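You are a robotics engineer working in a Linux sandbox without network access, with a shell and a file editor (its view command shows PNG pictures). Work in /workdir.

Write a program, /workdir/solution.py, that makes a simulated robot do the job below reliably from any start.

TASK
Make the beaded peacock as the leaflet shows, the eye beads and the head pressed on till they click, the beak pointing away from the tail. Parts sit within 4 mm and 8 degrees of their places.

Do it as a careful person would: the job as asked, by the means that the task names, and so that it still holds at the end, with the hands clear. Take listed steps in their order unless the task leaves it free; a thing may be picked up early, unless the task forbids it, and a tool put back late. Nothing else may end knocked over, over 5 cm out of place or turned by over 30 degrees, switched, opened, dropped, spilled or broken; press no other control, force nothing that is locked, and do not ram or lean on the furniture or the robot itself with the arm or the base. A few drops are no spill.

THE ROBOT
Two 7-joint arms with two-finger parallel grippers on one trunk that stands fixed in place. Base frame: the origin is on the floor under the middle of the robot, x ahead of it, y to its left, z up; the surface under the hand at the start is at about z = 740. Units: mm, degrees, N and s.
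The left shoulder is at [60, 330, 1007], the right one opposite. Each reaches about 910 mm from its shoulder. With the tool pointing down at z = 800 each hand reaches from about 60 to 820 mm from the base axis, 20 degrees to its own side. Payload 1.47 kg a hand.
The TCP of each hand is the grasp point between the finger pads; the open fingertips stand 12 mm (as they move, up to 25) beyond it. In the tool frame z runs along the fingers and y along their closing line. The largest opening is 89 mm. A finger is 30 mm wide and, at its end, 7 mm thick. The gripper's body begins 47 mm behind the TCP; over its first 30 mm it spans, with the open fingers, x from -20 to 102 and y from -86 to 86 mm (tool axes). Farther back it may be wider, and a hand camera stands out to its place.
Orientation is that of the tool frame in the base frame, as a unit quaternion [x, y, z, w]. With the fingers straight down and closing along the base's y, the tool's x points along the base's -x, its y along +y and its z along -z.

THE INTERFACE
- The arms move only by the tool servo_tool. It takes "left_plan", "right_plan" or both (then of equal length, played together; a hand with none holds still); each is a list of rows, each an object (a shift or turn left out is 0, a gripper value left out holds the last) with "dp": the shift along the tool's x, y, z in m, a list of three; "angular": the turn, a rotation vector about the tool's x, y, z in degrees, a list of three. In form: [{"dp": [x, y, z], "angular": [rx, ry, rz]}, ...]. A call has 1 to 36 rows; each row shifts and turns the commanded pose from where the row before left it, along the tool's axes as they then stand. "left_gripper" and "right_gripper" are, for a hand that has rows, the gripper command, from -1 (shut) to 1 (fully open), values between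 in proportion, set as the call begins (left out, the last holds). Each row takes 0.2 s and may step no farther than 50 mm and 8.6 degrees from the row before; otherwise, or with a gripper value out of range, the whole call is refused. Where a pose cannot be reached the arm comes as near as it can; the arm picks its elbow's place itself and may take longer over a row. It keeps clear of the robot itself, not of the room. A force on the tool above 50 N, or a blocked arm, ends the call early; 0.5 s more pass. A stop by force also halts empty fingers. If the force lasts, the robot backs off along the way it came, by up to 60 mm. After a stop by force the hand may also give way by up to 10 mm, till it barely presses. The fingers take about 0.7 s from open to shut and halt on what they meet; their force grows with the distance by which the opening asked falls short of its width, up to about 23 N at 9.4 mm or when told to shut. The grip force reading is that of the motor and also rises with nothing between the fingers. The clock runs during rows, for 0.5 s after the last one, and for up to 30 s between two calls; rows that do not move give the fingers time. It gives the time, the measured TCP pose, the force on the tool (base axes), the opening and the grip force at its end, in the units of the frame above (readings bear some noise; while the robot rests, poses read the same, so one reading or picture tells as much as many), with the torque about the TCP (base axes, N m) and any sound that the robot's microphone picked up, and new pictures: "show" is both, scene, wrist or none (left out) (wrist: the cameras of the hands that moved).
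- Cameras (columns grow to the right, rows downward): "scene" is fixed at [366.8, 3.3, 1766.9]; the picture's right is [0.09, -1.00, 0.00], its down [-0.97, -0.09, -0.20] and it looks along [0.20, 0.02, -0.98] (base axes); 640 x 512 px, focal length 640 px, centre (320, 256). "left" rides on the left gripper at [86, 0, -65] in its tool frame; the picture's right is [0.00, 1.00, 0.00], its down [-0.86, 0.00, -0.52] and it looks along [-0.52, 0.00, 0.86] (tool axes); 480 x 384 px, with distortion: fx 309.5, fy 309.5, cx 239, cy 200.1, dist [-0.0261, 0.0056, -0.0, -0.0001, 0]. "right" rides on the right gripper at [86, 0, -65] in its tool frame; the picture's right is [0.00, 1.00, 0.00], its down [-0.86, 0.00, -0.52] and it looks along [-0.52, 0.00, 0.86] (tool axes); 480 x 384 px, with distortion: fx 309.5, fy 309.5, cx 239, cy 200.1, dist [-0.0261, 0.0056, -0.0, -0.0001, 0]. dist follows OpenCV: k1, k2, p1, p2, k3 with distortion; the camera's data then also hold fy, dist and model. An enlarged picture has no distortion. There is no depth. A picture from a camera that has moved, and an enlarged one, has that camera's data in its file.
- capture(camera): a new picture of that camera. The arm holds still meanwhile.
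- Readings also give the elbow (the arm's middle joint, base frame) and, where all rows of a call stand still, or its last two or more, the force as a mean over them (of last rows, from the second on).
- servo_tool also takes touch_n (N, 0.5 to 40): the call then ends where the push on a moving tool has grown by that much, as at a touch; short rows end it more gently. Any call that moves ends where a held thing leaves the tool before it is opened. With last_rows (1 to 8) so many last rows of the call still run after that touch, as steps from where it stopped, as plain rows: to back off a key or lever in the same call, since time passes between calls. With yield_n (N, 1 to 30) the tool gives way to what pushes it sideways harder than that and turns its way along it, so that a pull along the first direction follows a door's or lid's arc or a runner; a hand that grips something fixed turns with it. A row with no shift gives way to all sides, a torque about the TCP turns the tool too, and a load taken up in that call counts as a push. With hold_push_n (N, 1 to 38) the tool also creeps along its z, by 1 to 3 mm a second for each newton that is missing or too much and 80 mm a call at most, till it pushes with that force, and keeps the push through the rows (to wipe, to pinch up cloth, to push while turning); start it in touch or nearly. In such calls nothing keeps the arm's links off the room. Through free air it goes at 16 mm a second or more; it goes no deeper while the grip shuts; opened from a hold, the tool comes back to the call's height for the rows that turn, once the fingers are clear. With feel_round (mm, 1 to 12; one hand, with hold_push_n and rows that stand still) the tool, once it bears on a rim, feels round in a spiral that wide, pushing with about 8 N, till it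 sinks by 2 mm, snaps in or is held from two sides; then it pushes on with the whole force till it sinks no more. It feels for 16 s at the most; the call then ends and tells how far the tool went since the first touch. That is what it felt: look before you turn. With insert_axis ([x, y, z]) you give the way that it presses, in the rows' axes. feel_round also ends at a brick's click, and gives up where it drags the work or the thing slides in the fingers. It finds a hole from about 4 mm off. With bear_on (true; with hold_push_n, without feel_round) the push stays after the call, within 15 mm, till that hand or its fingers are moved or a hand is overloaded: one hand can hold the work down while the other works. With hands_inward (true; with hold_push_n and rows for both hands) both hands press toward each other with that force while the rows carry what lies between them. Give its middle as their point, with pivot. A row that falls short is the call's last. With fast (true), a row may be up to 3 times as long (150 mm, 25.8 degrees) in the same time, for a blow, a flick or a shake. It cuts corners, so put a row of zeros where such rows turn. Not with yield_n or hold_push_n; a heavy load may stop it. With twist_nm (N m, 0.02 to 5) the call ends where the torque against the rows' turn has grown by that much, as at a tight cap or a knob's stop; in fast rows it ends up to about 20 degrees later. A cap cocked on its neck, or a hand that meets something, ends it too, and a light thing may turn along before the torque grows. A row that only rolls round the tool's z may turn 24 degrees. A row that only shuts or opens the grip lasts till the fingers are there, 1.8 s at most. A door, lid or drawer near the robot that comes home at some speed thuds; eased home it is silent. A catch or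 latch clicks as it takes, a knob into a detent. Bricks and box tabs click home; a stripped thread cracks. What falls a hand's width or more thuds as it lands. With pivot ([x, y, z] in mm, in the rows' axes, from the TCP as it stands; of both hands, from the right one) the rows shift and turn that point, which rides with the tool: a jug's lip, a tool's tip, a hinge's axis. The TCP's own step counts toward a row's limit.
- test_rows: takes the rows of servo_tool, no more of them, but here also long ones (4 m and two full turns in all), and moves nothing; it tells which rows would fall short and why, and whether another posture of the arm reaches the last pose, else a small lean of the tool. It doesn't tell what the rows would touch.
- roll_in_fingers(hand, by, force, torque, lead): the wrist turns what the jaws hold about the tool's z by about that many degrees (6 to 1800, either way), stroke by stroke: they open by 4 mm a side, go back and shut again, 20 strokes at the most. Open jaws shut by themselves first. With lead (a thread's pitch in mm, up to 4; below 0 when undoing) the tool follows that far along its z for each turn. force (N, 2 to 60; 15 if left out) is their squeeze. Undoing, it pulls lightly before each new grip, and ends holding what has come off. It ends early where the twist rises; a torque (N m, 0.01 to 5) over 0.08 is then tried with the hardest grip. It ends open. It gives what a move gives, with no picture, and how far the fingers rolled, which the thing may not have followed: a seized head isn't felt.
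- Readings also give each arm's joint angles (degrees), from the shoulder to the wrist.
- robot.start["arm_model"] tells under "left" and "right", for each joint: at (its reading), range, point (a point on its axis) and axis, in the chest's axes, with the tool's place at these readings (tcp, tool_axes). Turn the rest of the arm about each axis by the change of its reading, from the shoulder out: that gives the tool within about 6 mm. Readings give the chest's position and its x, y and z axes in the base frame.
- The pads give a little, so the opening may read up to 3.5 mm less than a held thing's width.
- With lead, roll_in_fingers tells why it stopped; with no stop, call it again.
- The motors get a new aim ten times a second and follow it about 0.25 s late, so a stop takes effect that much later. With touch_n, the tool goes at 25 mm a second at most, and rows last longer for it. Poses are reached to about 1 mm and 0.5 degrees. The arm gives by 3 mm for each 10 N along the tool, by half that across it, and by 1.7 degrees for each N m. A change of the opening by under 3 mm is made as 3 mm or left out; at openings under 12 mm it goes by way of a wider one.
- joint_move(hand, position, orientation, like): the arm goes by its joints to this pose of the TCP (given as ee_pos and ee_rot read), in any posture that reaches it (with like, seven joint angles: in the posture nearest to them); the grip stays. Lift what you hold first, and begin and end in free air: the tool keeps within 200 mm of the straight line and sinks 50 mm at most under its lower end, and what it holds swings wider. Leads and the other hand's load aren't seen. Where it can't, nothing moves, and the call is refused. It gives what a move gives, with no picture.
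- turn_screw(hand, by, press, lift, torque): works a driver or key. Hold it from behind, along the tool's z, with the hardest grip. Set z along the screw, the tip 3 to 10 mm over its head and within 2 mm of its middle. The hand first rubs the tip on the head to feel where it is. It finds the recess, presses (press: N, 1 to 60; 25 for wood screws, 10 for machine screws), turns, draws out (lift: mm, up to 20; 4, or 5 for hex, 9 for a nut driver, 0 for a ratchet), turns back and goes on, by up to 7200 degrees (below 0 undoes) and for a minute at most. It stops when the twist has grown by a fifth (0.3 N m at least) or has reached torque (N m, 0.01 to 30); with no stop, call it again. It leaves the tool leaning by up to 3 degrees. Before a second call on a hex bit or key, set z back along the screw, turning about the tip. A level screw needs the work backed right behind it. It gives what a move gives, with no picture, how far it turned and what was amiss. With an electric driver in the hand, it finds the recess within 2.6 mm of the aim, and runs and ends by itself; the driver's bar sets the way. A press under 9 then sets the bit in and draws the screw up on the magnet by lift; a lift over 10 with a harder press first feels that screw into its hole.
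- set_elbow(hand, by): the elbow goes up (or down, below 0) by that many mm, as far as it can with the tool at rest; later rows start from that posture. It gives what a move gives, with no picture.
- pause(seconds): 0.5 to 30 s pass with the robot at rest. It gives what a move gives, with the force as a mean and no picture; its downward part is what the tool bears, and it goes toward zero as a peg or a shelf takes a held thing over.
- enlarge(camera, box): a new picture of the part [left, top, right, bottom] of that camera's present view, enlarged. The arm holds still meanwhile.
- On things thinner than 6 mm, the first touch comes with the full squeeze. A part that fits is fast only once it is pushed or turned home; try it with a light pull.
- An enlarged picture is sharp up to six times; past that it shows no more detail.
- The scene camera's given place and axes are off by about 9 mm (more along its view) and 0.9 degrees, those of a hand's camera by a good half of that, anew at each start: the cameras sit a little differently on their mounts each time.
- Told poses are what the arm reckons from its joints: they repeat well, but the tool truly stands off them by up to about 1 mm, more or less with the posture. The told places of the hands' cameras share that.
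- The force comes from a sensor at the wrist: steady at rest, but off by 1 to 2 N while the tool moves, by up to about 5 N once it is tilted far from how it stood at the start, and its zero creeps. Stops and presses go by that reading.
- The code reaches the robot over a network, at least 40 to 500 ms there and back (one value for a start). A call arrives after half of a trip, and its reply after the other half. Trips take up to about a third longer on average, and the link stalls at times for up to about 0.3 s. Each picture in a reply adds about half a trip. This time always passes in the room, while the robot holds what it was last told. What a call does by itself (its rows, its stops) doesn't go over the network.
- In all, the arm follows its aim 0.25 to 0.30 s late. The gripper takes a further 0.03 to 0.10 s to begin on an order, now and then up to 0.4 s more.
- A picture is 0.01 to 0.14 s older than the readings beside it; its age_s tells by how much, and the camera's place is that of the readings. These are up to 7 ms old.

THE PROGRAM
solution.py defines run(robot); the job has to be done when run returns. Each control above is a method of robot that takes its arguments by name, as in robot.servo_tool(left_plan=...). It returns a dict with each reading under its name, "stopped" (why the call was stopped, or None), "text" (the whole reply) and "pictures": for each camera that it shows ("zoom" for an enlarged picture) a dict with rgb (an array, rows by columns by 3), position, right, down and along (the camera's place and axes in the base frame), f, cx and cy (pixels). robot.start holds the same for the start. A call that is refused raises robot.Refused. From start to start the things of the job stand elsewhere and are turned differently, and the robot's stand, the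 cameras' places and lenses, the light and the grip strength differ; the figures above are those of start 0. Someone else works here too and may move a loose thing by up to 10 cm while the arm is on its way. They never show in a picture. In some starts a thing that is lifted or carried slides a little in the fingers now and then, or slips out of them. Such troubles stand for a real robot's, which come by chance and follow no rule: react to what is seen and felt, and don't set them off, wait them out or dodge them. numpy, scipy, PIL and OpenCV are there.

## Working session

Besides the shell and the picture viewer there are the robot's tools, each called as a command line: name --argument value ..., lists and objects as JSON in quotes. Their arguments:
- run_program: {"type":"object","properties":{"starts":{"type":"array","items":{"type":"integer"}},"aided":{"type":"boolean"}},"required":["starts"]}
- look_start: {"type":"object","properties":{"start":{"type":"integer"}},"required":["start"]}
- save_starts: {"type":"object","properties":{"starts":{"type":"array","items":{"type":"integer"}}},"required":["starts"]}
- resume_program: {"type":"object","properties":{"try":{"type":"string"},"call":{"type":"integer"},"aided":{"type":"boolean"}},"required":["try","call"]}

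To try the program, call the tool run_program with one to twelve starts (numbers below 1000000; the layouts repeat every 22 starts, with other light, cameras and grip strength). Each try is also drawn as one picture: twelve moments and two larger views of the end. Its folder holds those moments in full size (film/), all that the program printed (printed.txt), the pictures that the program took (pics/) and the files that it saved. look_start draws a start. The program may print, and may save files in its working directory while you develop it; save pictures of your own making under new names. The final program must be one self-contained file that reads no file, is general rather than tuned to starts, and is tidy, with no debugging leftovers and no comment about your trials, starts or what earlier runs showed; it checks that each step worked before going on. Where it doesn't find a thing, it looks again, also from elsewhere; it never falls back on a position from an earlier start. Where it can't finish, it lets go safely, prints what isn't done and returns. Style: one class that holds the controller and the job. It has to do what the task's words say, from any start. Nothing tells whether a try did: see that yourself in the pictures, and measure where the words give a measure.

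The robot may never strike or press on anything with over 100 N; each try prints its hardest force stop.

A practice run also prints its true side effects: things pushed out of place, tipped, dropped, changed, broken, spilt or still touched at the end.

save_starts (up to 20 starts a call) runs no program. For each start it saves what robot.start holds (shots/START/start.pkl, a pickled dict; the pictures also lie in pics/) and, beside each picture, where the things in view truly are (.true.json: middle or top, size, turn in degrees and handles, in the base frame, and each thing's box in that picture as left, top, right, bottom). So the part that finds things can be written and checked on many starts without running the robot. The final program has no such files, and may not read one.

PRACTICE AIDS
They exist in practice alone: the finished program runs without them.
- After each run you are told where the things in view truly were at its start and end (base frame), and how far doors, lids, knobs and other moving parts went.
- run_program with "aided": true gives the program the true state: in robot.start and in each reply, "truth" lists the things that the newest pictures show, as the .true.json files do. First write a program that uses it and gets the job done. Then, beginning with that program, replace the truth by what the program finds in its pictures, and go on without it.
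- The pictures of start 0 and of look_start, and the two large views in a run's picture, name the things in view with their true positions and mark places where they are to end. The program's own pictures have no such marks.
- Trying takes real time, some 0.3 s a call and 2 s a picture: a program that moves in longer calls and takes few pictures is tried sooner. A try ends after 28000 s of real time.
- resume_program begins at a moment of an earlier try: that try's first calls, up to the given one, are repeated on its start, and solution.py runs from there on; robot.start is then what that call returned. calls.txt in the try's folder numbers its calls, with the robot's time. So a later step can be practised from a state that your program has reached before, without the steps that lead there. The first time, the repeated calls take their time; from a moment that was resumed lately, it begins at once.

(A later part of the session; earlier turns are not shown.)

```bash
cd /workdir && sed -n 481,900p solution.py
```

```text
            skin = skin + weight.sum(1)
    matched = np.tensordot(seen, PATTERN.has, ((1, 2), (1, 2)))
    return matched.max(1) / skin, (matched.max(1) + 4) / (seen.sum((1, 2)) + 5), PATTERN.rolls[matched.argmax(1)]


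def search_pattern(views, p):
    """The pose near p at which the views show the most of an eye bead's pattern."""
    heights = np.linspace(-1, 1, 120)
    turns = frame(apply(turn(Z, 137.5 * np.arange(120)), np.c_[np.sqrt(1 - heights ** 2), 0 * heights, heights]))
    places, steps = np.tile(p, (120, 1)), np.vstack([np.zeros(3), np.eye(3), -np.eye(3)])
    for count, step in ((24, 3.0), (16, 3.0), (8, 2.0), (4, 1.5)):
        best = np.argsort(-match_pattern(views, places, turns)[0])[:count]
        places, turns = places[best, None] + step * steps, np.repeat(turns[best], len(steps), 0)
        best = match_pattern(views, places.reshape(-1, 3), turns)[0].reshape(count, -1).argmax(1)
        places, turns = places[np.arange(count), best], turns[::len(steps)]
    best = match_pattern(views, places, turns)[0].argmax()
    return places[best], turns[best]


def rest_turns(kind):
    """The ways in which a thing can stand or lie."""
    def spun(R, step, span=360):
        return turn(Z, np.arange(0, span, step, dtype=float)) @ R

    if kind == "plinth":
        return spun(np.eye(3), 8)
    if kind == "head":
        return np.vstack([spun(np.eye(3), 30)] + [spun(frame(X, Z) @ turn(Z, roll), 15) for roll in HEAD_ROLLS])
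    lying = spun(frame(X, Z), 7.5 if kind == "quill" else 15, 360 if kind in ("quill", "eye") else 180)
    return np.vstack([np.eye(3)[None], lying])


def floor_under(points, boxes, margin=0.0):
    """The height above the table of what a thing at each point would rest on."""
    heights = [high[2] * (box_gap((points - p) @ R * [1, 1, 0], low * [1, 1, 0] - 99 * Z, high + 99 * Z) < margin)
               for p, R, low, high in boxes if R[2, 2] > 0.99 and high[2] < 50]
    return np.max(heights + [0 * points[..., 0]], 0)


def match(views, kind, eye, way, boxes=()):
    """The resting pose near a line of sight whose silhouettes cover the most of a thing's colour and the least
    of any other: (area gained, share of the silhouette that it makes, p, R). Explained pixels count for nothing."""
    turns, cloud = rest_turns(kind), np.vstack([piece.points for piece in SHAPES[kind] if piece.facing is None])
    if kind == "plinth":
        cell, reach, rests, levels = 2.5, 28, np.zeros(len(turns)), np.zeros(1)
    else:
        cell, reach = 1.4, {"quill": 16, "head": 20}.get(kind, 10)
        rests, levels = -(cloud @ turns[:, 2].T).min(0), np.array([0, BOARD_HEIGHT, SLAB[2]])
    size = int(length(cloud).max() / cell) + 2
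    centres = eye + way * ((TABLE + rests[:, None] + levels)[..., None] - eye[2]) / way[2]
    grid = np.stack(np.meshgrid(*[cell * np.arange(-reach, reach + 1)] * 2, [0]), -1).reshape(-1, 3)
    gain, seen = np.zeros(centres.shape[:2] + (len(grid),), np.float32), []
    half, middle = size + reach + 10, centres[:, 0].mean(0)
    for view in views:
        pixel, span = project(view, middle)
        span /= cell
        if not in_picture(view, pixel, -size / span / 2):
            continue
        window = pixel + np.stack(np.meshgrid(*[np.arange(-half, half + 1)] * 2), -1) / span
        free = sample(view.free, window) / np.float32(255)
        evidence = free * (sample(view.maps[COLOUR[kind]], window) / np.float32(127.5) - 1)
        spots = np.float32((project(view, centres)[0] - pixel) * span + half)
        around = np.float32((project(view, middle + grid)[0] - pixel) * span)
        stamps = np.zeros((len(turns), 2 * size + 1, 2 * size + 1), np.uint8)
        for i, R in enumerate(turns):
            origin, scale = project(view, centres[i, 0])
            for pixels in silhouette(view, kind, centres[i, 0], R):
                paint(stamps[i], (pixels - origin) * scale / cell + size, 1)
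            response = cv2.filter2D(evidence, -1, stamps[i].astype(np.float32), borderType=cv2.BORDER_CONSTANT)
            gain[i] += sample(response, spots[i][:, None] + around)
        seen.append((free, stamps, spots, around))
    best = gain.argmax(2)
    places, gain = centres + grid[best], gain.max(2)
    low, high = (floor_under(places, boxes, margin) for margin in (-4, 16))
    if kind == "quill":
        low, high = np.minimum(low, BOARD_HEIGHT), np.minimum(high, SLAB[2])
        high[0] = np.minimum(high[0], BOARD_HEIGHT)
    gain -= abs(gain) * np.where((levels < low) | (levels > high), 0.6, 0.06 * (levels != floor_under(places, boxes)))
    i, level = np.unravel_index(gain.argmax(), gain.shape)
    area = 0
    for free, stamps, spots, around in seen:
        corner = spots[i, level] + around[best[i, level]] - size
        area += sample(free, corner + np.argwhere(stamps[i])[None, :, ::-1]).sum()
    return gain.max(), gain.max() / max(area, 1), places[i, level], turns[i]


def deepest_spot(views, colour):
    """The middle of the thickest unexplained patch of a colour: (radius in mm, view, pixel)."""
    spots = []
    for view in views:
        mask = cv2.morphologyEx(view.maps[colour], cv2.MORPH_CLOSE, np.ones((5, 5), np.uint8))
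        depth = cv2.distanceTransform(((mask > 110) & (view.seeds > 0)).astype(np.uint8), cv2.DIST_L2, 5)
        _, radius, _, pixel = cv2.minMaxLoc(depth)
        pixel = np.array(pixel, float)
        spots.append((radius * (TABLE + 20 - view.eye[2]) / sight_line(view, pixel)[2] / view.f, view, pixel))
    return max(spots, key=lambda spot: spot[0])


def chart(views, colour, height):
    """A grid on a level plane, and by how much each of its points has more of a colour than most."""
    xs, ys = np.arange(300, 1000, 2.0), np.arange(-700, 760, 2.0)
    plane = np.stack(np.meshgrid(xs, ys, [TABLE + height]), -1)[:, :, 0]
    total, count = np.zeros((2, len(ys), len(xs)), np.float32)
    for view in views:
        pixels = project(view, plane)[0]
        clear = sample(view.clear, pixels) / 255
        total += clear * sample(view.maps[colour], pixels)
        count += clear
    mosaic = total / np.maximum(count, 0.5)
    return plane, (mosaic - np.median(mosaic[count > 0.5])) * (count > 0.5)


def find_flat(views, colour, height, strokes, x_range, y_range):
    """The pose, roughly square to the robot, at which weighted strokes cover the most of a colour on a level plane."""
    plane, mosaic = chart(views, colour, height)
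    allowed = (plane[..., :2] > (x_range[0], y_range[0])).all(-1) & (plane[..., :2] < (x_range[1], y_range[1])).all(-1)
    options = []
    for R in turn(Z, np.arange(-20, 21, 2.0)):
        stamp = np.zeros((241, 241), np.float32)
        for start, end, width, weight in strokes:
            ends = [tuple(np.round(((R[:2, :2] @ point) / 2 + 120) * 8).astype(int)) for point in (start, end)]
            cv2.line(stamp, *ends, weight, width // 2, shift=3)
        response = np.where(allowed, cv2.filter2D(mosaic, -1, stamp, borderType=cv2.BORDER_CONSTANT), -np.inf)
        best = np.unravel_index(response.argmax(), response.shape)
        options.append((response[best], plane[best] - height * Z, R))
    return max(options, key=lambda option: option[0])[1:]


class Peacock:
    """The controller and the job."""

    class Setback(Exception):
        """A step did not work out and has to be tried afresh."""

    def __init__(self, robot):
        self.robot, self.now = robot, robot.start
        self.arms = {hand: self.read_arm(hand) for hand in HANDS}
        for hand, y in zip(HANDS, (420, -360)):
            p, R = np.array([430.0, y, 1030]), frame(X - 2 * Z, X)
            self.arms[hand].home = Record(p=p, R=R, q=self.inverse(hand, p[None], R[None])[0][0])
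        self.aim = {hand: self.pose(hand) for hand in HANDS}
        self.mounts = {hand: (CAMERA_PLACE, CAMERA_AXES) for hand in HANDS}
        self.held = {hand: None for hand in HANDS}
        self.grasps = {kind: grasp_table(kind) for kind in PROFILES}
        self.greys, self.heard, self.clicked = {}, "", set()
        self.bad_poses, self.traps, self.vain_surveys = [], [], 0
        self.calibrated, self.up_to_date, self.headroom = False, False, TALLEST
        self.parts, self.boards, self.plinth, self.leaflet = [], [], None, None
        self.leaning = None
        self.corner, self.cloth = NEAREST_CORNER, np.zeros((0, 4))

    def read_arm(self, hand):
        """The arm's geometry in the base frame, with joint ranges that leave some room."""
        model = self.now["arm_model"][hand]
        origin, chest = np.array(self.now["chest position"]), np.array(self.now["chest axes"])
        low, high = np.array(model["range"]).T
        tool = np.array(model["tool_axes"]) @ chest
        return Record(at=np.array(model["at"]), points=origin + np.array(model["point"]) @ chest,
                      axes=unit(np.array(model["axis"]) @ chest), tcp=origin + np.array(model["tcp"]) @ chest,
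                      tool=frame(tool[2], tool[0]),
                      low=np.maximum(low + 4, [-120, -100, -150, 38, -155, -80, -180]),
                      high=np.minimum(high - 4, [120, 110, 150, 170, 155, 120, 180]))

    # ---------------------------------------------------------------- kinematics

    def forward(self, hand, q):
        """Tool poses, and the joints' points and axes, at a stack of joint angles."""
        model = self.arms[hand]
        R, p = np.tile(np.eye(3), (len(q), 1, 1)), np.zeros((len(q), 3))
        points, axes = [], []
        for point, axis, step in zip(model.points, model.axes, np.radians(q - model.at).T):
            points.append(p + R @ point)
            axes.append(R @ axis)
            K = np.cross(np.eye(3), axis)
            R = R @ (np.eye(3) + np.sin(step)[:, None, None] * K + (1 - np.cos(step))[:, None, None] * (K @ K))
            p = points[-1] - R @ point
        return p + R @ model.tcp, R @ model.tool, np.stack(points, 1), np.stack(axes, 1)

    def inverse(self, hand, p, R, seed=None):
        """Joint angles for a stack of poses, elbow up unless seeded, and the strain of each (inf: no reach)."""
        if seed is not None:
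            return self.converge(hand, p, R, np.array(np.broadcast_to(seed, (len(p), 7)), float), 0)
        guesses = self.first_guesses(hand, p, R)
        q, strain = self.converge(hand, np.tile(p, (3, 1)), np.tile(R, (3, 1, 1)), guesses, 1)
        best = strain.reshape(3, -1).argmin(0) * len(p) + np.arange(len(p))
        return q[best], strain[best]

    def converge(self, hand, p, R, q, easing):
        """Damped least squares from q; `easing` lets the spare joint drift toward an upright elbow."""
        model = self.arms[hand]
        pull = easing * np.array([0, 0, 0.3, 0, 0.08, 0, 0.03])
        for step in range(30 if easing else 12):
            at, axes_now, points, axes = self.forward(hand, q)
            error = np.c_[(p - at) / 200, np.radians(turn_vector(R @ axes_now.transpose(0, 2, 1)))]
            J = np.concatenate([np.cross(axes, at[:, None] - points) / 200, axes], 2)
            drift = -np.radians(q) * pull * (step < 22)
            damped = J.transpose(0, 2, 1) @ J + 0.002 * np.eye(6)
            change = drift + (J @ np.linalg.solve(damped, (error - (drift[:, None] @ J)[:, 0])[..., None]))[..., 0]
            q = q + np.degrees(change / np.maximum(1, abs(change).max(1, keepdims=True) / 0.5))
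            q = np.clip(q, model.low, model.high)
        room = np.minimum(q - model.low, model.high - q)
        strain = (np.maximum(0, 1 - room / 20) ** 2).sum(1) * 2 + (q[:, 2] / 90) ** 2 + (q[:, 4] / 170) ** 2
        return q, np.where((length(error) < 0.004) & (points[:, 5, 2] > TABLE + 70), strain, np.inf)

    def first_guesses(self, hand, p, R):
        """Three stacks of joint angles near the poses: the wrist unrolled, and rolled either way."""
        model = self.arms[hand]
        out = p - 240 * R[:, :, 2] - model.points[0]
        far = np.clip(length(out) - 40, 220, 620)
        bend = np.degrees(np.arccos((far ** 2 - 298 ** 2 - 351 ** 2) / (2 * 298 * 351)))
        q = np.zeros((len(p), 7))
        q[:, 0] = np.degrees(np.arctan2(out[:, 1], out[:, 0])) * np.sign(model.axes[0, 2])
        q[:, 1] = angle(out, Z) - 0.55 * bend - 10
        q[:, 3] = bend + 23
        axes = self.forward(hand, q)[3]
        roll = angle_about(axes[:, 4], axes[:, 5], np.cross(axes[:, 4], R[:, :, 2]))
        q, R = np.tile(q, (3, 1)), np.tile(R, (3, 1, 1))
        q[len(p):, 4] = np.r_[roll, roll - 180 * np.sign(roll)]
        for joint, column in ((5, 2), (6, 0)):
            _, now, _, axes = self.forward(hand, q)
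            q[:, joint] = angle_about(axes[:, joint], now[:, :, column], R[:, :, column])
        return np.clip(q, model.low, model.high)

    def arm_balls(self, hand, q):
        """Balls round the upper arm, the forearm, the housing on its side, and the wrist."""
        p, R, points, axes = self.forward(hand, q)
        knuckle, housing = p - 247 * R[:, :, 2], points[:, 5] + 38 * axes[:, 5]
        centres = [np.linspace(points[:, 0], points[:, 2], 4)[1:], np.linspace(points[:, 3], points[:, 5], 7),
                   [housing + 60 * unit(points[:, 3] - points[:, 5]), housing],
                   [(points[:, 5] + knuckle) / 2, knuckle, p - 200 * R[:, :, 2]]]
        radii = np.r_[[62] * 10, 50, 52, 55, 52, 46]
        return np.dstack([np.concatenate(centres).transpose(1, 0, 2), np.tile(radii, (len(q), 1))])

    # ---------------------------------------------------------------- obstacles

    def obstacles(self, without=()):
        """The room and everything on the table, as balls and as boxes (p, R, low corner, high corner)."""
        balls = [placed(FILLING[part.kind], part.p, part.R) for part in self.parts
                 if part.state != "held" and not any(part is other for other in without)]
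        blocks = []
        for board in self.boards:
            model = BOARDS[board.kind]
            plate = np.r_[-model.half, 0], np.r_[model.half, BOARD_HEIGHT]
            blocks += [(board.p, board.R, *block) for block in [plate] + model.blocks]
            balls.append(placed(np.array([(*peg, z, 2.5) for peg in model.pegs for z in (11, 15)]), board.p, board.R))
        if self.plinth:
            blocks.append((self.plinth.p, self.plinth.R, SLAB * [-1, -1, 0], SLAB))
            balls.append(placed(PLINTH_BALLS, self.plinth.p, self.plinth.R))
        for p, R, low, high in blocks:
            top = corners(low, high)[[1, 3, 7, 5, 1]]
            balls.append(placed(np.vstack([string(a, b, 0, 6) for a, b in zip(top, top[1:])]), p, R))
        far = np.full(3, 3e3)
        blocks += [(self.corner, np.eye(3), low, high)
                   for low, high in ((-far, far * (1 - Z)), (-far, far * (1 - Y)), (far * (X - 1), far))]
        if self.leaflet:
            blocks.append((self.leaflet.p, self.leaflet.R @ turn(Y, LEAFLET_LEAN), *LEAFLET_ROOM))
        if self.headroom:
            blocks.append((TABLE * Z, np.eye(3), np.array([400.0, -520, 0]), np.array([1100.0, 560, self.headroom])))
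        return Record(balls=np.vstack(balls + [self.cloth]), boxes=blocks)

    def ball_clearance(self, world, balls):
        """The least gap between each set of a stack of balls and the world."""
        if len(balls) > BATCH:
            return np.concatenate([self.ball_clearance(world, balls[batch]) for batch in batches(balls)])
        centres, radii = balls[..., :3], balls[..., 3]
        gap = np.min([box_gap((centres - p) @ R, low, high) for p, R, low, high in world.boxes], 0)
        flat = centres.reshape(-1, 3)
        near = world.balls[box_gap(world.balls[:, :3], flat.min(0), flat.max(0)) < radii.max() + world.balls[:, 3] + 40]
        if len(near):
            squares = (flat ** 2).sum(1)[:, None] + (near[:, :3] ** 2).sum(1) - 2 * flat @ near[:, :3].T
            gap = np.minimum(gap, (np.sqrt(np.maximum(squares, 0)) - near[:, 3]).min(1).reshape(gap.shape))
        return (gap - radii).min(-1)

    def clearance(self, world, p, R, opening):
        """The least gap between the gripper and the world, at a stack of poses."""
        if len(p) > BATCH:
            return np.concatenate([self.clearance(world, p[batch], R[batch], opening) for batch in batches(p)])
        points = np.vstack([corners(low, high) for low, high in hand_boxes(opening)])
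        points = np.float32(p[:, None] + np.vstack([points, points * [1, -1, 1]]) @ R.transpose(0, 2, 1))
        gap = np.min([box_gap((points - np.float32(at)) @ np.float32(axes), *np.float32([low, high])).min(1)
                      for at, axes, low, high in world.boxes], 0)
        free = np.flatnonzero(gap > -5)
        balls = np.float32(world.balls[box_gap(world.balls[:, :3], p.min(0), p.max(0)) < 240 + world.balls[:, 3]])
        local = balls[:, :3] @ np.float32(R[free]) - np.float32(p[free, None] @ R[free])
        pose, index = np.nonzero(box_gap(local, np.float32([-60, -92, -185]), np.float32([115, 92, 26]))
                                 < balls[:, 3] + 30)
        np.minimum.at(gap, free[pose], hand_gap(local[pose, index], opening) - balls[index, 3])
        return np.minimum(gap, 30)

    def path_clearance(self, world, p, R, openings, shifts, margin=1):
        """The least clearance over shifted copies of the poses; one that has lost its margin is followed no further."""
        gap = np.full(len(p), 30.0)
        for shift in shifts:
            for opening in set(openings[gap > margin]):
                free = (gap > margin) & (openings == opening)
                gap[free] = np.minimum(gap[free], self.clearance(world, (p + shift)[free], R[free], opening))
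        return gap

    # ---------------------------------------------------------------- planning

    def holding_costs(self, hand, world, grasps, p, R, way, among=True, margin=1):
        """For each grasp, the cost of bringing a part along `way` to or from (p, R), and the joint angles
        at the far end of that way."""
        at, axes = p + grasps.p @ R.T, R @ grasps.R
        cost, angles = np.full(len(at), np.inf), np.zeros((len(at), 7))
        index = np.flatnonzero((axes[:, 2, 2] < 0.1) & among)
        gap = self.path_clearance(world, at[index], axes[index], grasps.opening[index],
                                  np.linspace(0 * way, way, int(length(way) / 18) + 2), margin)
        index, gap = index[gap > margin], gap[gap > margin]
        gap = np.minimum(gap, self.path_clearance(world, at[index], axes[index], grasps.opening[index],
                                                  [-d * axes[index, :, 2] for d in (18, 40)], margin))
        index, gap = index[gap > margin], gap[gap > margin]
        if not len(index):
            return cost, angles
        _, first, alike = np.unique(axes[index].round(3).reshape(-1, 9) + 0.0, True, True, axis=0)
        seeds = self.inverse(hand, at[index[first]] + way, axes[index[first]])[0]
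        far, far_strain = self.inverse(hand, at[index] + way, axes[index], seeds[alike.ravel()])
        near, near_strain = self.inverse(hand, at[index], axes[index], far)
        parked = self.arms[OTHER[hand]].home
        parked = np.vstack([self.arm_balls(OTHER[hand], parked.q[None])[0], placed(HAND_BALLS, parked.p, parked.R)])
        world = Record(balls=np.vstack([world.balls, parked + [0, 0, 0, 30]]), boxes=world.boxes)
        arm_gap = np.minimum(*(self.ball_clearance(world, self.arm_balls(hand, q)) for q in (far, near)))
        cost[index] = (np.maximum(far_strain, near_strain) + 3 * np.maximum(0, 1 - (gap - 1) / 5) ** 2
                       + (30 - gap) / 40 + np.maximum(0, angle(axes[index, :, 2], -Z) / 30 - 2)
                       + np.where((arm_gap > 2 * (margin - 1)) & (abs(far - near).max(1) < 50), 0, np.inf))
        for bad_hand, bad_p, bad_R in self.bad_poses:
            if bad_hand == hand:
                apart = length(turn_vector(axes[index] @ bad_R.T)) / 30 + length(at[index] - bad_p) / 60
                cost[index] += 4 * np.exp(-apart ** 2)
        angles[index] = far
        return cost, angles

    @staticmethod
    def lift_of(part):
        """The way that a part comes free: along its axis if it may be on a peg or a wire."""
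        return LIFT * (part.R[:, 2] if part.R[2, 2] > 0.6 else Z)

    @staticmethod
    def gripping_frame(part):
        """A part's frame, turned a little about its axis so that some of its grasps come from straight above."""
        roll = angle_about(part.R[:, 2], part.R[:, 0], Z) if part.R[2, 2] < 0.95 else 0
        return part.R @ turn(Z, (roll + ROLL_STEP / 2) % ROLL_STEP - ROLL_STEP / 2)

    def picking_costs(self, hand, part, among=True):
        grasps = self.grasps[part.kind]
        cost, angles = self.holding_costs(hand, self.obstacles(), grasps, part.p, self.gripping_frame(part),
                                          self.lift_of(part), among)
        return cost + grasps.cost, angles

    def site_costs(self, hand, part, grasps, site, among=True, slack=0):
        """The holding costs at a site, where the fingers may need room while they are shut, too."""
        world = self.obstacles([part])
        if site.room:
            p, R = site.p + grasps.p @ site.R.T, site.R @ grasps.R
            among = among & (self.path_clearance(world, p, R, grasps.width.round(), [0]) > site.room - slack)
        return self.holding_costs(hand, world, grasps, site.p, site.R, site.way, among, 1 - slack)

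    def placing_costs(self, hand, part, site, among=True):
        """For each grasp, the cost of the best way to put the part at the site with it."""
        grasps = self.grasps[part.kind]
        best = np.full(grasps.family[-1] + 1, np.inf)
        np.minimum.at(best, grasps.family, self.site_costs(hand, part, grasps, site, among)[0])
        return best[grasps.family]

    def loose(self, kind):
        return [part for part in self.parts if (part.kind, part.state) == (kind, "loose")]

    def part_at(self, kind, slot, state="set"):
        found = [part for part in self.parts if (part.kind, part.state) == (kind, state) and part.slot == slot]
        return found[0] if found else None

    def site(self, kind, slot):
        """Where a part belongs: its pose, the way that it comes from, and the mouth where it enters."""
        host, (seat, slide, limit) = self.plinth, SEATS[kind]
        if slot is None:
            base, axis = host.p + host.R @ POST, host.R[:, 2]
        elif kind == "quill":
            base, axis = host.p + host.R @ HUB, host.R @ turn(Y, float(HOLE_ANGLES[slot])) @ Z
        else:
            host = self.part_at("quill", slot)
            base, axis = host.p, host.R[:, 2]
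        return Record(p=base + seat * axis, R=frame(axis, -self.plinth.R[:, 1]), axis=axis, way=(slide + HOVER) * axis,
                      mouth=base + (seat + slide + FOOT[kind]) * axis, slide=slide, limit=limit, room=2.5)

    def rest_sites(self, part):
        """Ways to set a part down on a free spot of the table that both hands reach, upright ones first.

        The head is stood up in a slanting grip, whose fingers may meet the table just before its foot does."""
        spots = np.array([(x, y, TABLE + 20) for x in range(380, 621, 20) for y in range(-260, 261, 20)], float)
        world = self.obstacles([part])
        room = (length(spots[:, None, :2] - world.balls[:, :2]) - world.balls[:, 3]).min(1)
        room = np.where(floor_under(spots, world.boxes) > 0, 0, np.minimum(room, 90))
        x, y, _ = spots[np.argmax(room - length(spots - [450, 0, TABLE]) / 8)]
        roll = min(HEAD_ROLLS, key=lambda roll: abs(roll - angle_about(part.R[:, 2], Z, part.R[:, 0])))
        upright = turn(Z, np.arange(0, 360, 60.0))[:{"quill": 0, "head": 6}.get(part.kind, 1)]
        lying = turn(Z, np.arange(0, 360, 45.0)) @ frame(X, Z) @ turn(Z, roll)
        ways = [(R, 5 * (part.kind == "head")) for R in upright] + [(R, 0) for R in lying]
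        return [Record(p=np.array([x, y, resting_height(part.kind, R) + gap]), R=R, way=30 * Z, room=0)
                for R, gap in ways]

    def plan(self, parts, slot):
        """The best way on toward a step: one of these parts, a hand, a grasp, and a place to rest the part
        if it needs a new grip. Gives None if there is no way."""
        kind, site = parts[0].kind, self.site(parts[0].kind, slot)
        pairs = sorted(((part, hand) for part in parts for hand in HANDS),
                       key=lambda pair: length(pair[0].p - self.arms[pair[1]].points[0]))
        placing, picks, plans = {}, [], [Record(cost=np.inf)]

        def offer(pick, onward, rest=None):
            i = np.argmin(pick.costs + onward)
            plans.append(Record(cost=pick.costs[i] + onward[i], part=pick.part, hand=pick.hand, grasp=i,
                                q=pick.angles[i], rest=rest))
            plans.sort(key=lambda plan: plan.cost)

        for part, hand in pairs:
            if hand not in placing:
                placing[hand] = self.placing_costs(hand, part, site) + (kind in CLICKING) * self.grasps[kind].cost
            costs, angles = self.picking_costs(hand, part)
            picks.append(Record(part=part, hand=hand, costs=costs, angles=angles))
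            offer(picks[-1], placing[hand])
```

```bash
cd /workdir && sed -n 901,1300p solution.py
```

```text
            if plans[0].cost < 2.5:
                break
        easiest = min(picks, key=lambda pick: pick.costs.min() + (np.inf if pick.part.rests > 4 else 0))
        if plans[0].cost > easiest.costs.min() + 5 and easiest.part.rests <= 4 and easiest.part.state == "loose":
            rests = self.rest_sites(easiest.part)
            picks = [pick for pick in picks if pick.part is easiest.part]
            for rest, onward in zip(rests, self.regrip_costs(picks, rests, placing)):
                for pick in picks:
                    offer(pick, onward[HANDS.index(pick.hand)], rest)
        return plans[0] if np.isfinite(plans[0].cost) else None

    def regrip_costs(self, picks, rests, placing):
        """By rest, hand and grasp: the cost of resting a part there and of bringing it on to its place,
        with further rests if need be. `placing` holds each hand's costs of going there at once."""
        part, grasps = picks[0].part, self.grasps[picks[0].part.kind]
        pose, taking = (part.p, part.R), []
        for rest in rests:
            part.p, part.R = rest.p, rest.R
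            worth_trying = (grasps.cost < 0.5) | (rest.R[2, 2] < 0.5)
            taking.append([self.picking_costs(hand, part, worth_trying)[0] for hand in HANDS])
        part.p, part.R = pose
        possible = np.isfinite(taking).any((0, 1)) | np.isfinite([pick.costs for pick in picks]).any(0)
        possible = np.isin(grasps.family, grasps.family[possible])
        putting = np.array([[self.placing_costs(hand, part, rest, possible) for hand in HANDS] for rest in rests])
        onward = direct = np.array([placing[hand] for hand in HANDS])
        for _ in range(3):
            costs = putting + 3 + (np.array(taking) + onward).min((1, 2), keepdims=True)
            onward = np.minimum(direct, costs.min(0))
        return costs

    def plan_combing(self, part):
        """A way to move a hemmed-in part toward the open, or None.

        A comb is a stack of tool poses, told from the part's middle, with their costs, the way that the tool
        comes in by and the stroke that it draws. A part that is rolled goes half as far as the tool."""
        others, world = self.obstacles([part]), self.obstacles()
        balls, best = placed(FILLING[part.kind], 0 * part.p, part.R), Record(cost=np.inf)
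        combs = [*self.raking_combs(balls), *self.poking_combs(balls), *self.rolling_combs(part, balls)]
        moves = [tuple(comb.draw / (1 + comb.rolls)) for comb in combs]
        gains = {move: self.gain(part, others, np.array(move)) for move in set(moves)}
        for comb, move in zip(combs, moves):
            comb.costs = comb.costs + length(comb.draw) / 30 - gains[move] / 4
        for comb in sorted(combs, key=lambda comb: comb.costs.min()):
            if comb.costs.min() >= best.cost - 1:
                break
            clean = self.clean_strokes(part, comb, others)
            for hand in HANDS if clean.any() else ():
                costs, angles = self.holding_costs(hand, world, comb, part.p, np.eye(3), comb.way, clean)
                i = np.argmin(costs + comb.costs)
                if costs[i] + comb.costs[i] < best.cost:
                    best = Record(cost=costs[i] + comb.costs[i], part=part, hand=hand, comb=comb, p=part.p + comb.p[i],
                                  R=comb.R[i], q=angles[i])
        return best if np.isfinite(best.cost) else None

    def gain(self, part, others, by):
        """How good a move is for a part, or -inf if it stands on a peg or would scrape anything. What counts is
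        room for it and for a grasp, no tall thing and no earlier trap near, and coming nearer if it is far away."""
        p, shoulders = part.p + by, np.array([arm.points[0] for arm in self.arms.values()])
        balls = placed(FILLING[part.kind], np.linspace(part.p, p, 12), part.R)
        level, tops = (balls[0, :, 2] - balls[0, :, 3]).min() + 5, others.balls[:, 2] + others.balls[:, 3]
        walls = Record(balls=others.balls[tops > level],
                       boxes=[(at, R, low, high) for at, R, low, high in others.boxes if at[2] + high[2] > level])
        rooms = np.minimum(self.ball_clearance(walls, balls), 30)
        if rooms[1:].min() < min(rooms[0], 2) - 0.7 or (rooms[0] < -4 and part.R[2, 2] > 0.9):
            return -np.inf
        grasps, R = self.grasps[part.kind], self.gripping_frame(part)
        plain = ((R @ grasps.R)[:, 2, 2] < -0.6) & (grasps.cost < 1.5)
        gaps = self.path_clearance(others, p + grasps.p[plain] @ R.T, R @ grasps.R[plain], grasps.opening[plain],
                                   np.outer((0, 0.5, 1), LIFT * Z))
        sky = length((others.balls[tops > TABLE + 45, :3] - p)[:, :2]).min(initial=90)
        trapped = sum(np.exp(-(length(p - trap) / 22) ** 2) for trap in self.traps)
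        before, after = (max(length(at - shoulders).min(), EASY_REACH) for at in (part.p, p))
        return rooms[-1] + 25 * (gaps > 2).any() + sky / 4 - 30 * trapped + 2 * (before - after)

    def clean_strokes(self, part, comb, others):
        """Which of a comb's poses meet the part early in the stroke, and nothing else till the tool is out again."""
        p, itself = part.p + comb.p, Record(balls=placed(FILLING[part.kind], part.p, part.R), boxes=others.boxes[-1:])
        before, after = (self.clearance(itself, p + d * unit(comb.draw), comb.R, comb.opening[0]) for d in (0, 12))
        clean = (before > 1) & (after < -1) | comb.rolls
        path = [*np.linspace(0, comb.draw, 8), *(comb.draw + np.outer((0.3, 0.6, 1), comb.way))]
        gaps = self.path_clearance(others, p[clean], comb.R[clean], comb.opening[clean], path)
        clean[clean] = gaps > 1 + 2 * comb.rolls
        return clean

    @staticmethod
    def raking_combs(balls):
        """Ways to draw a part along between the open fingers, which stay above what hems it in."""
        radius = balls[:, 3].max()
        for flat, lean in product(turn(Z, np.arange(0, 360, 15.0)) @ frame(-Z), (0.0, 30.0, -30.0, 55.0, -55.0)):
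            across, R = balls[:, :3] @ flat[:, 1], flat @ turn(Y, lean)
            low, high = (across - balls[:, 3]).min(), (across + balls[:, 3]).max()
            opening = min(high - low, 2 * radius + 45) + 8
            tips = np.array([(low + high) / 2 * flat[:, 1] + along * flat[:, 0] + share * radius * Z
                             for along in (-14, -7, 0, 7, 14) for share in (-0.2, 0.2, 0.4, 0.6)])
            p = tips - R @ (-15.5 * np.sign(R[2, 0].round(3)), 0, fingertip(opening))
            for stroke in (*STROKES, *-STROKES):
                yield Record(p=p, R=np.tile(R, (len(p), 1, 1)), opening=np.full(len(p), opening), rolls=False,
                             costs=tips[:, 2] / 3 + abs(lean) / 20, way=LIFT * Z, draw=stroke * flat[:, 1])

    @staticmethod
    def poking_combs(balls):
        """Ways to push a part along with the tips of the shut fingers, which lean as they have to."""
        bottom, tips = (balls[:, 2] - balls[:, 3]).min(), corners((-15.5, -7, 0), (15.5, 7, fingertip(0)))[1::2]
        spots = np.array(list(product(range(-58, -7, 7), (0, 6, -6), (bottom + 2.5, 0))))
        for flat, (lean, bearing) in product(turn(Z, np.arange(0, 360, 15.0)), POKES):
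            turns = flat @ turn(Z, bearing) @ turn(Y, 180 - lean) @ turn(Z, np.arange(0, 360, 90.0))
            ends = tips @ turns.transpose(0, 2, 1)
            lead = np.exp(ends @ flat[:, 0])[..., None]
            fronts, lows = (lead * ends).sum(1) / lead.sum(1), ends[..., 2].min(1)
            p = (spots @ flat.T - np.c_[fronts[:, :2], lows][:, None]).reshape(-1, 3)
            heights = spots[:, 2] + (fronts[:, 2] - lows)[:, None]
            costs = (2 + lean / 20 + np.maximum(heights, 0) / 3 + abs(spots[:, 1]) / 4).ravel()
            for stroke in STROKES:
                yield Record(p=p, R=np.repeat(turns, len(spots), 0), opening=np.zeros(len(p)), rolls=False,
                             costs=costs, way=-LIFT * turns[0, :, 2], draw=stroke * flat[:, 0])

    @staticmethod
    def rolling_combs(part, balls):
        """Ways to roll a lying part along under the shut fingertips."""
        tops = balls[:, :3] + balls[:, 3:] * Z
        crown = tops[tops[:, 2] > tops[:, 2].max() - 0.5].mean(0) + (fingertip(0) + 2) * Z
        if abs(part.R[2, 2]) < 0.5 and part.kind != "head":
            for way, lead in product(np.outer((1, -1), unit(np.cross(Z, part.R[:, 2]))), (10, 0)):
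                yield Record(p=np.tile(crown - lead * way, (2, 1)), R=frame(-Z, [way, -way]), opening=np.zeros(2),
                             rolls=True, costs=np.full(2, 0 if part.kind == "quill" else 5), way=LIFT * Z,
                             draw=2 * (lead + 11) * way)

    # ---------------------------------------------------------------- motion

    def pose(self, hand):
        return np.array(self.now[hand + "_ee_pos"], float), Rotation.from_quat(self.now[hand + "_ee_rot"]).as_matrix()

    def joints(self, hand):
        return np.array(self.now[hand + "_joint angles"], float)

    def opening(self, hand):
        return self.now[hand + "_opening"]

    def force(self, hand):
        return np.array(self.now[hand + "_wrist_force"], float)

    def note(self, hand, reply, p, R):
        """Takes in a reply. Rows count from the commanded pose, which a stop or a shortfall resets."""
        self.now = reply
        self.heard += str(reply.get("heard") or "")
        at, axes = self.pose(hand)
        slack = 2.5 + 0.4 * length(self.force(hand))
        kept = not reply["stopped"] and length(at - p) < slack and length(turn_vector(axes @ R.T)) < slack / 2
        self.aim[hand] = (p, R) if kept else (at, axes)
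        return kept

    def follow(self, hand, points, turns, opening=None, **options):
        """Moves the tool through a row of poses; tells whether it got to the last."""
        start, axes = self.aim[hand]
        before = np.vstack([axes[None], turns[:-1]]).transpose(0, 2, 1)
        shifts, swings = apply(before, np.diff(points, axis=0, prepend=[start])) / 1000, turn_vector(before @ turns)
        options[hand + "_plan"] = [{"dp": dp.tolist(), "angular": swing.tolist()} for dp, swing in zip(shifts, swings)]
        if opening is not None:
            options[hand + "_gripper"] = float(np.clip(opening / 44.5 - 1, -1, 1))
        try:
            return self.note(hand, self.robot.servo_tool(**options), points[-1], turns[-1])
        except self.robot.Refused:
            return False

    def glide(self, hand, p, R=None, step=40.0, **options):
        """Moves the tool in a straight line, by about `step` a row."""
        start, axes = self.aim[hand]
        swing = turn_vector(axes.T @ (axes if R is None else R))
        count = int(np.clip(np.ceil(max(length(p - start) / step, length(swing) / 7)), 1, 36))
        shares = np.arange(1, count + 1)[:, None] / count
        return self.follow(hand, start + shares * (p - start), axes @ turn(shares * swing), **options)

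    def shift(self, hand, by, **options):
        return self.glide(hand, self.aim[hand][0] + by, **options)

    def steer(self, hand, p, R, **options):
        """Glides so that the measured pose, not the commanded one, ends at (p, R)."""
        (at, axes), (aim, aim_axes) = self.pose(hand), self.aim[hand]
        return self.glide(hand, aim + p - at, R @ axes.T @ aim_axes, **options)

    def set_opening(self, hand, opening):
        """Opens or shuts the fingers and waits till they stand."""
        for _ in range(4):
            before = self.opening(hand)
            self.follow(hand, *(np.array([value] * 4) for value in self.aim[hand]), opening=opening)
            if (abs(self.opening(hand) - opening) < 2 or abs(self.opening(hand) - before) < 1
                    or self.now[hand + "_gripper_force"] > 15):
                break

    def surroundings(self, hand):
        """The obstacles for a moving arm, the other arm and its load among them."""
        world, other = self.obstacles(), OTHER[hand]
        balls = [world.balls, self.arm_balls(other, self.joints(other)[None])[0], placed(HAND_BALLS, *self.pose(other))]
        if self.held[other]:
            balls.append(placed(FILLING[self.held[other].kind], *self.carried(other)))
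        world.balls = np.vstack(balls)
        return world

    def carried(self, hand):
        """The pose of the part in a hand."""
        (p, R), (offset, axes) = self.pose(hand), self.held[hand].grip
        return p + R @ offset, R @ axes

    def freedom(self, hand, world, q, p, R):
        """The least gap between the world and the arm, its gripper and its load, along a path."""
        gap = np.minimum(self.clearance(world, p, R, self.opening(hand)),
                         self.ball_clearance(world, self.arm_balls(hand, q)) + 15)
        load = self.held[hand]
        if load:
            gap = np.minimum(gap, self.ball_clearance(world, placed(placed(FILLING[load.kind], *load.grip), p, R)))
        return gap

    def exits(self, hand, world, q, p, R):
        """Points in the open that the tool reaches from p in a free, straight line."""
        inward = unit((self.arms[hand].points[0] - p) * [1, 1, 0])
        ways = [Z, -R[:, 2], unit(Z + 0.7 * inward), unit(Z - R[:, 2])]
        if self.held[hand]:
            ways.append(R @ self.held[hand].grip[1][:, 2])
        distances = np.r_[0:40:8, 40:200:20]
        found = {}
        for way in ways:
            points, axes = p + np.outer(distances, way), np.tile(R, (len(distances), 1, 1))
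            angles, strain = self.inverse(hand, points, axes, q)
            gap = self.freedom(hand, world, angles, points, axes)
            free = np.cumprod((gap > min(gap[0] - 0.5, 4)) & (np.isfinite(strain) | (distances == 0)))
            clear = np.flatnonzero(free & (gap > OPEN_AIR))
            for i in clear[[0, len(clear) // 3, -1]] if len(clear) else []:
                found[tuple(points[i].round())] = Record(distance=distances[i], p=points[i], q=angles[i])
        return list(found.values())

    def swing_is_free(self, hand, world, start, end):
        """Whether the straight way between two postures stays in the open, or at least makes for it."""
        q = np.linspace(start, end, int(abs(end - start).max() / 3) + 8)
        p, R = self.forward(hand, q)[:2]
        gap = self.freedom(hand, world, q, p, R)
        return (gap > np.minimum(OPEN_AIR - 6, gap[0] - 1 + 0.2 * length(p - p[0]))).all()

    def detours(self, hand, start, end):
        """Postures to go by on the way between two others: home, and places above and short of the straight way."""
        q = start + np.repeat([0.5, 0.25, 0.75, 0, 1], 6)[:, None] * (end - start)
        p, R = self.forward(hand, q)[:2]
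        inward = unit((self.arms[hand].points[0] - p) * [1, 1, 0])
        up, back = np.tile([(70, 0), (70, 80), (0, 120), (150, 0), (150, 120), (80, 200)], (5, 1)).T[..., None]
        q, strain = self.inverse(hand, p + up * Z + back * inward, R, q)
        return [*q[np.isfinite(strain)], self.arms[hand].home.q]

    def swing(self, hand, q):
        """Goes straight by the joints to a posture, in stages so short that the arm keeps to that way."""
        start = self.joints(hand)
        stages = np.linspace(start, q, int(abs(q - start).max() / 70) + 2)
        for last, stage in zip(stages, stages[1:]):
            p, R = self.forward(hand, np.linspace(last, stage, 37)[1:])[:2]
            try:
                reply = self.robot.joint_move(hand=hand, position=p[-1].tolist(), like=stage.tolist(),
                                              orientation=Rotation.from_matrix(R[-1]).as_quat().tolist())
                there = self.note(hand, reply, p[-1], R[-1])
            except self.robot.Refused:
                there = self.follow(hand, p, R)
            if not there:
                return False
        return True

    def travel(self, hand, p, R, q):
        """Brings the tool to a pose: straight out into the open, across by the joints, and straight in."""
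        world, here = self.surroundings(hand), self.joints(hand)
        outs = self.exits(hand, world, here, *self.aim[hand]) or [Record(distance=0, q=here)]
        pairs = sorted(((out, into) for out in outs for into in self.exits(hand, world, q, p, R)),
                       key=lambda pair: pair[0].distance + pair[1].distance)
        routes = [(out, [], into) for out, into in pairs[:40]]
        routes += [(out, [via], into) for out, into in pairs[::max(1, len(pairs) // 3)]
                   for via in self.detours(hand, out.q, into.q)]
        for out, vias, into in routes:
            stops = [out.q, *vias, into.q]
            if all(self.swing_is_free(hand, world, a, b) for a, b in zip(stops, stops[1:])):
                return ((not out.distance or self.glide(hand, out.p))
                        and all(self.swing(hand, stop) for stop in stops[1:])
                        and (not into.distance or self.glide(hand, p, R, step=5, touch_n=8)))
        return False

    def go_home(self, hand):
        home = self.arms[hand].home
        return length(self.pose(hand)[0] - home.p) < 5 or self.travel(hand, home.p, home.R, home.q)

    def clear_hands(self, hands=HANDS):
        """Brings hands home. Where one is hemmed in, the other gives way, and then it feels its way up."""
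        for attempt in range(4):
            stuck = [hand for hand in hands if not self.go_home(hand)]
            if not stuck:
                return
            self.go_home(OTHER[stuck[0]])
            if attempt:
                self.shift(stuck[0], 30 * Z - 15 * self.pose(stuck[0])[1][:, 2], step=5, touch_n=6)

    # ---------------------------------------------------------------- placing the cameras

    def camera(self, hand, p, R):
        """The place and axes (right, down, along) of a hand's camera at a tool pose."""
        place, axes = self.mounts[hand]
        return p + R @ place, R @ axes

    def bring_camera(self, hand, target, distances, cost_of, slopes=(20, 35, 50, 65, 80), keep_clear=()):
        """Points the hand's camera at the target from the free place whose `cost_of` is least."""
        ways = np.array([turn(Z, float(a)) @ turn(Y, 90.0 - slope) @ Z for slope in slopes
                         for a in range(0, 360, 15 if slope < 60 else 30)])
        eyes = np.vstack([target + d * ways for d in distances])
        cost = cost_of(eyes) + np.where(length(eyes - self.arms[hand].points[0]) < 860, 0, np.inf)
        order = np.argsort(cost)[:np.isfinite(cost).sum()]
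        world, rolls = self.surroundings(hand), np.arange(0, 360, 45.0)
        world.balls = np.vstack([world.balls, *keep_clear])
        place, axes = self.mounts[hand]
        options = []
        for first in range(0, len(order), 60):
            batch = order[first:first + 60]
            if len(options) > 8 and cost[batch[0]] > min(option[0] for option in options) - 0.7:
                break
            R = (frame(target - eyes[batch], Y)[:, None] @ turn(Z, rolls) @ turn(X, -4.0) @ axes.T).reshape(-1, 3, 3)
            p, price = np.repeat(eyes[batch], len(rolls), 0) - R @ place, np.repeat(cost[batch], len(rolls))
            keep = (R[:, 2, 2] < 0.1) & (self.ball_clearance(world, placed(HAND_BALLS, p, R)) > 0)
            if keep.any():
                p, R, price = p[keep], R[keep], price[keep]
                q, strain = self.inverse(hand, p, R)
                price += strain + abs(q - self.joints(hand)).max(1) / 150
                free = np.isfinite(price) & (self.freedom(hand, world, q, p, R) > OPEN_AIR + 3)
                options += zip(price[free], p[free], R[free], q[free])
        options.sort(key=lambda option: option[0])
        return any(self.travel(hand, *option[1:]) for option in options[:18:3])

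    # ---------------------------------------------------------------- seeing

    def look(self, hand, target=None, size=None):
        """A view from a hand's camera: all of it, or enlarged to be `size` high about the target."""
        box = np.array([0, 0, 480, 384])
        if target is not None:
            eye, axes = self.camera(hand, *self.pose(hand))
            pixel, span = project(Record(eye=eye, axes=axes, f=310.0, centre=np.array([240, 196])), target)
            half = np.array([5, 4]) * int(np.clip(size / span / 8, 10, 48))
            middle = np.clip(pixel.round().astype(int), half, box[2:] - half)
            box = np.r_[middle - half, middle + half]
        picture = self.robot.enlarge(camera=hand, box=box.tolist())["pictures"]["zoom"]
        view = self.develop(hand, picture, {side: (*self.pose(side), self.opening(side)) for side in HANDS})
        for side in HANDS:
            for pixels in silhouette(view, self.held[side].kind, *self.carried(side)) if self.held[side] else []:
                paint(view.clear, pixels.mean(0) + 1.3 * (pixels - pixels.mean(0)), 0)
        return view

    def develop(self, hand, picture, grippers):
        """Makes a view of a picture. A camera's first picture is mostly table, and sets its white balance."""
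        image = cv2.GaussianBlur(picture["rgb"].astype(np.float32), (0, 0), 0.7)
        image /= self.greys.setdefault(hand, np.median(image[:250].reshape(-1, 3), 0))
        view = Record(hand=hand, tool=grippers[hand][:2], image=image, maps=colour_maps(image), f=picture["f"],
                      centre=np.array([picture["cx"], picture["cy"]]), clear=np.full(image.shape[:2], 255, np.uint8),
                      blocks=[block for gripper in grippers.values() for block in hand_blocks(*gripper)])
        view.eye, view.axes = self.camera(hand, *view.tool)
        for p, R, low, high in view.blocks:
            pixels, span = project(view, p + corners(low - 3, high + 3) @ R.T)
            if span.min() * view.f > 15:
                paint(view.clear, pixels, 0)
        return view

    @staticmethod
    def expect(thing, shift, twist, pivot=None, axes=np.eye(3)):
        """Sets how far a thing may be off its present pose: mm along the axes, and degrees about them."""
        spread = np.r_[np.broadcast_to(shift, 3), np.radians(np.broadcast_to(twist, 3))]
        thing.prior = Record(p=thing.p, R=thing.R, pivot=thing.p if pivot is None else pivot, axes=axes, spread=spread,
                             reach=1.5 + 2.5 * np.max(shift) + 0.9 * np.max(twist))

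    def fit(self, views, things, reaches, calibrate=False, without=()):
        """Moves things till their outlines lie on the edges in the views, searching within each reach in turn.

        Each view may shift a little, as the arm stands off its told pose; with `calibrate` the cameras' mounts
        move too. Each thing gets the counts of its outline's points that each view shows and that it confirms."""
        first_view, first_mount = 6 * len(things), 6 * len(things) + 3 * len(views)
        loose = np.tile([6, 6, 8, 0.012, 0.012, 0.012], 2) if calibrate else np.full(12, 1e-6)
        nudges = [0.5 if calibrate else 0.3 + length(view.eye - things[0].p) / 500 for view in views]
        spread = np.concatenate([thing.prior.spread for thing in things] + [np.repeat(nudges, 3), loose])
        state, mounts = np.zeros(len(spread)), dict(self.mounts)
        for i, thing in enumerate(things):
            prior, twist = thing.prior, thing.R @ thing.prior.R.T
            moved = thing.p - prior.pivot - twist @ (prior.p - prior.pivot)
            state[6 * i:6 * i + 6] = np.r_[moved @ prior.axes, np.radians(turn_vector(twist)) @ prior.axes]
        eyes = [thing for thing in things if thing.kind == "eye"]
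        for reach in reaches:
            for eye in eyes if reach >= 3 else ():
                roll = turn(Z, match_pattern(views, eye.p[None], eye.R[None])[2][0])
                eye.R, eye.prior.R = eye.R @ roll, eye.prior.R @ roll
            world = self.obstacles([*things, *without])
            world.balls = np.vstack([world.balls[world.balls[:, 3] > 1]] + [
                placed(FILLING[thing.kind], thing.p, thing.R) for thing in things if thing.kind in FILLING])
            boxes = [box for box in world.boxes if box[3][2] < 50]
            blocks = []
            for k, view in enumerate(views):
                view.eye, view.axes = self.camera(view.hand, *view.tool)
                view.eye = view.eye + state[first_view + 3 * k:][:3]
                for i, thing in enumerate(things):
                    prior = thing.prior
                    points, normals, offsets, noise, strength = self.edges_of(
                        view, thing, Record(balls=world.balls, boxes=boxes + view.blocks), min(reach, prior.reach))
                    J = np.zeros((len(points), len(state)))
                    lever = points - prior.pivot - prior.axes @ state[6 * i:][:3]
                    J[:, 6 * i:6 * i + 6] = np.c_[normals @ prior.axes, np.cross(lever, normals) @ prior.axes]
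```

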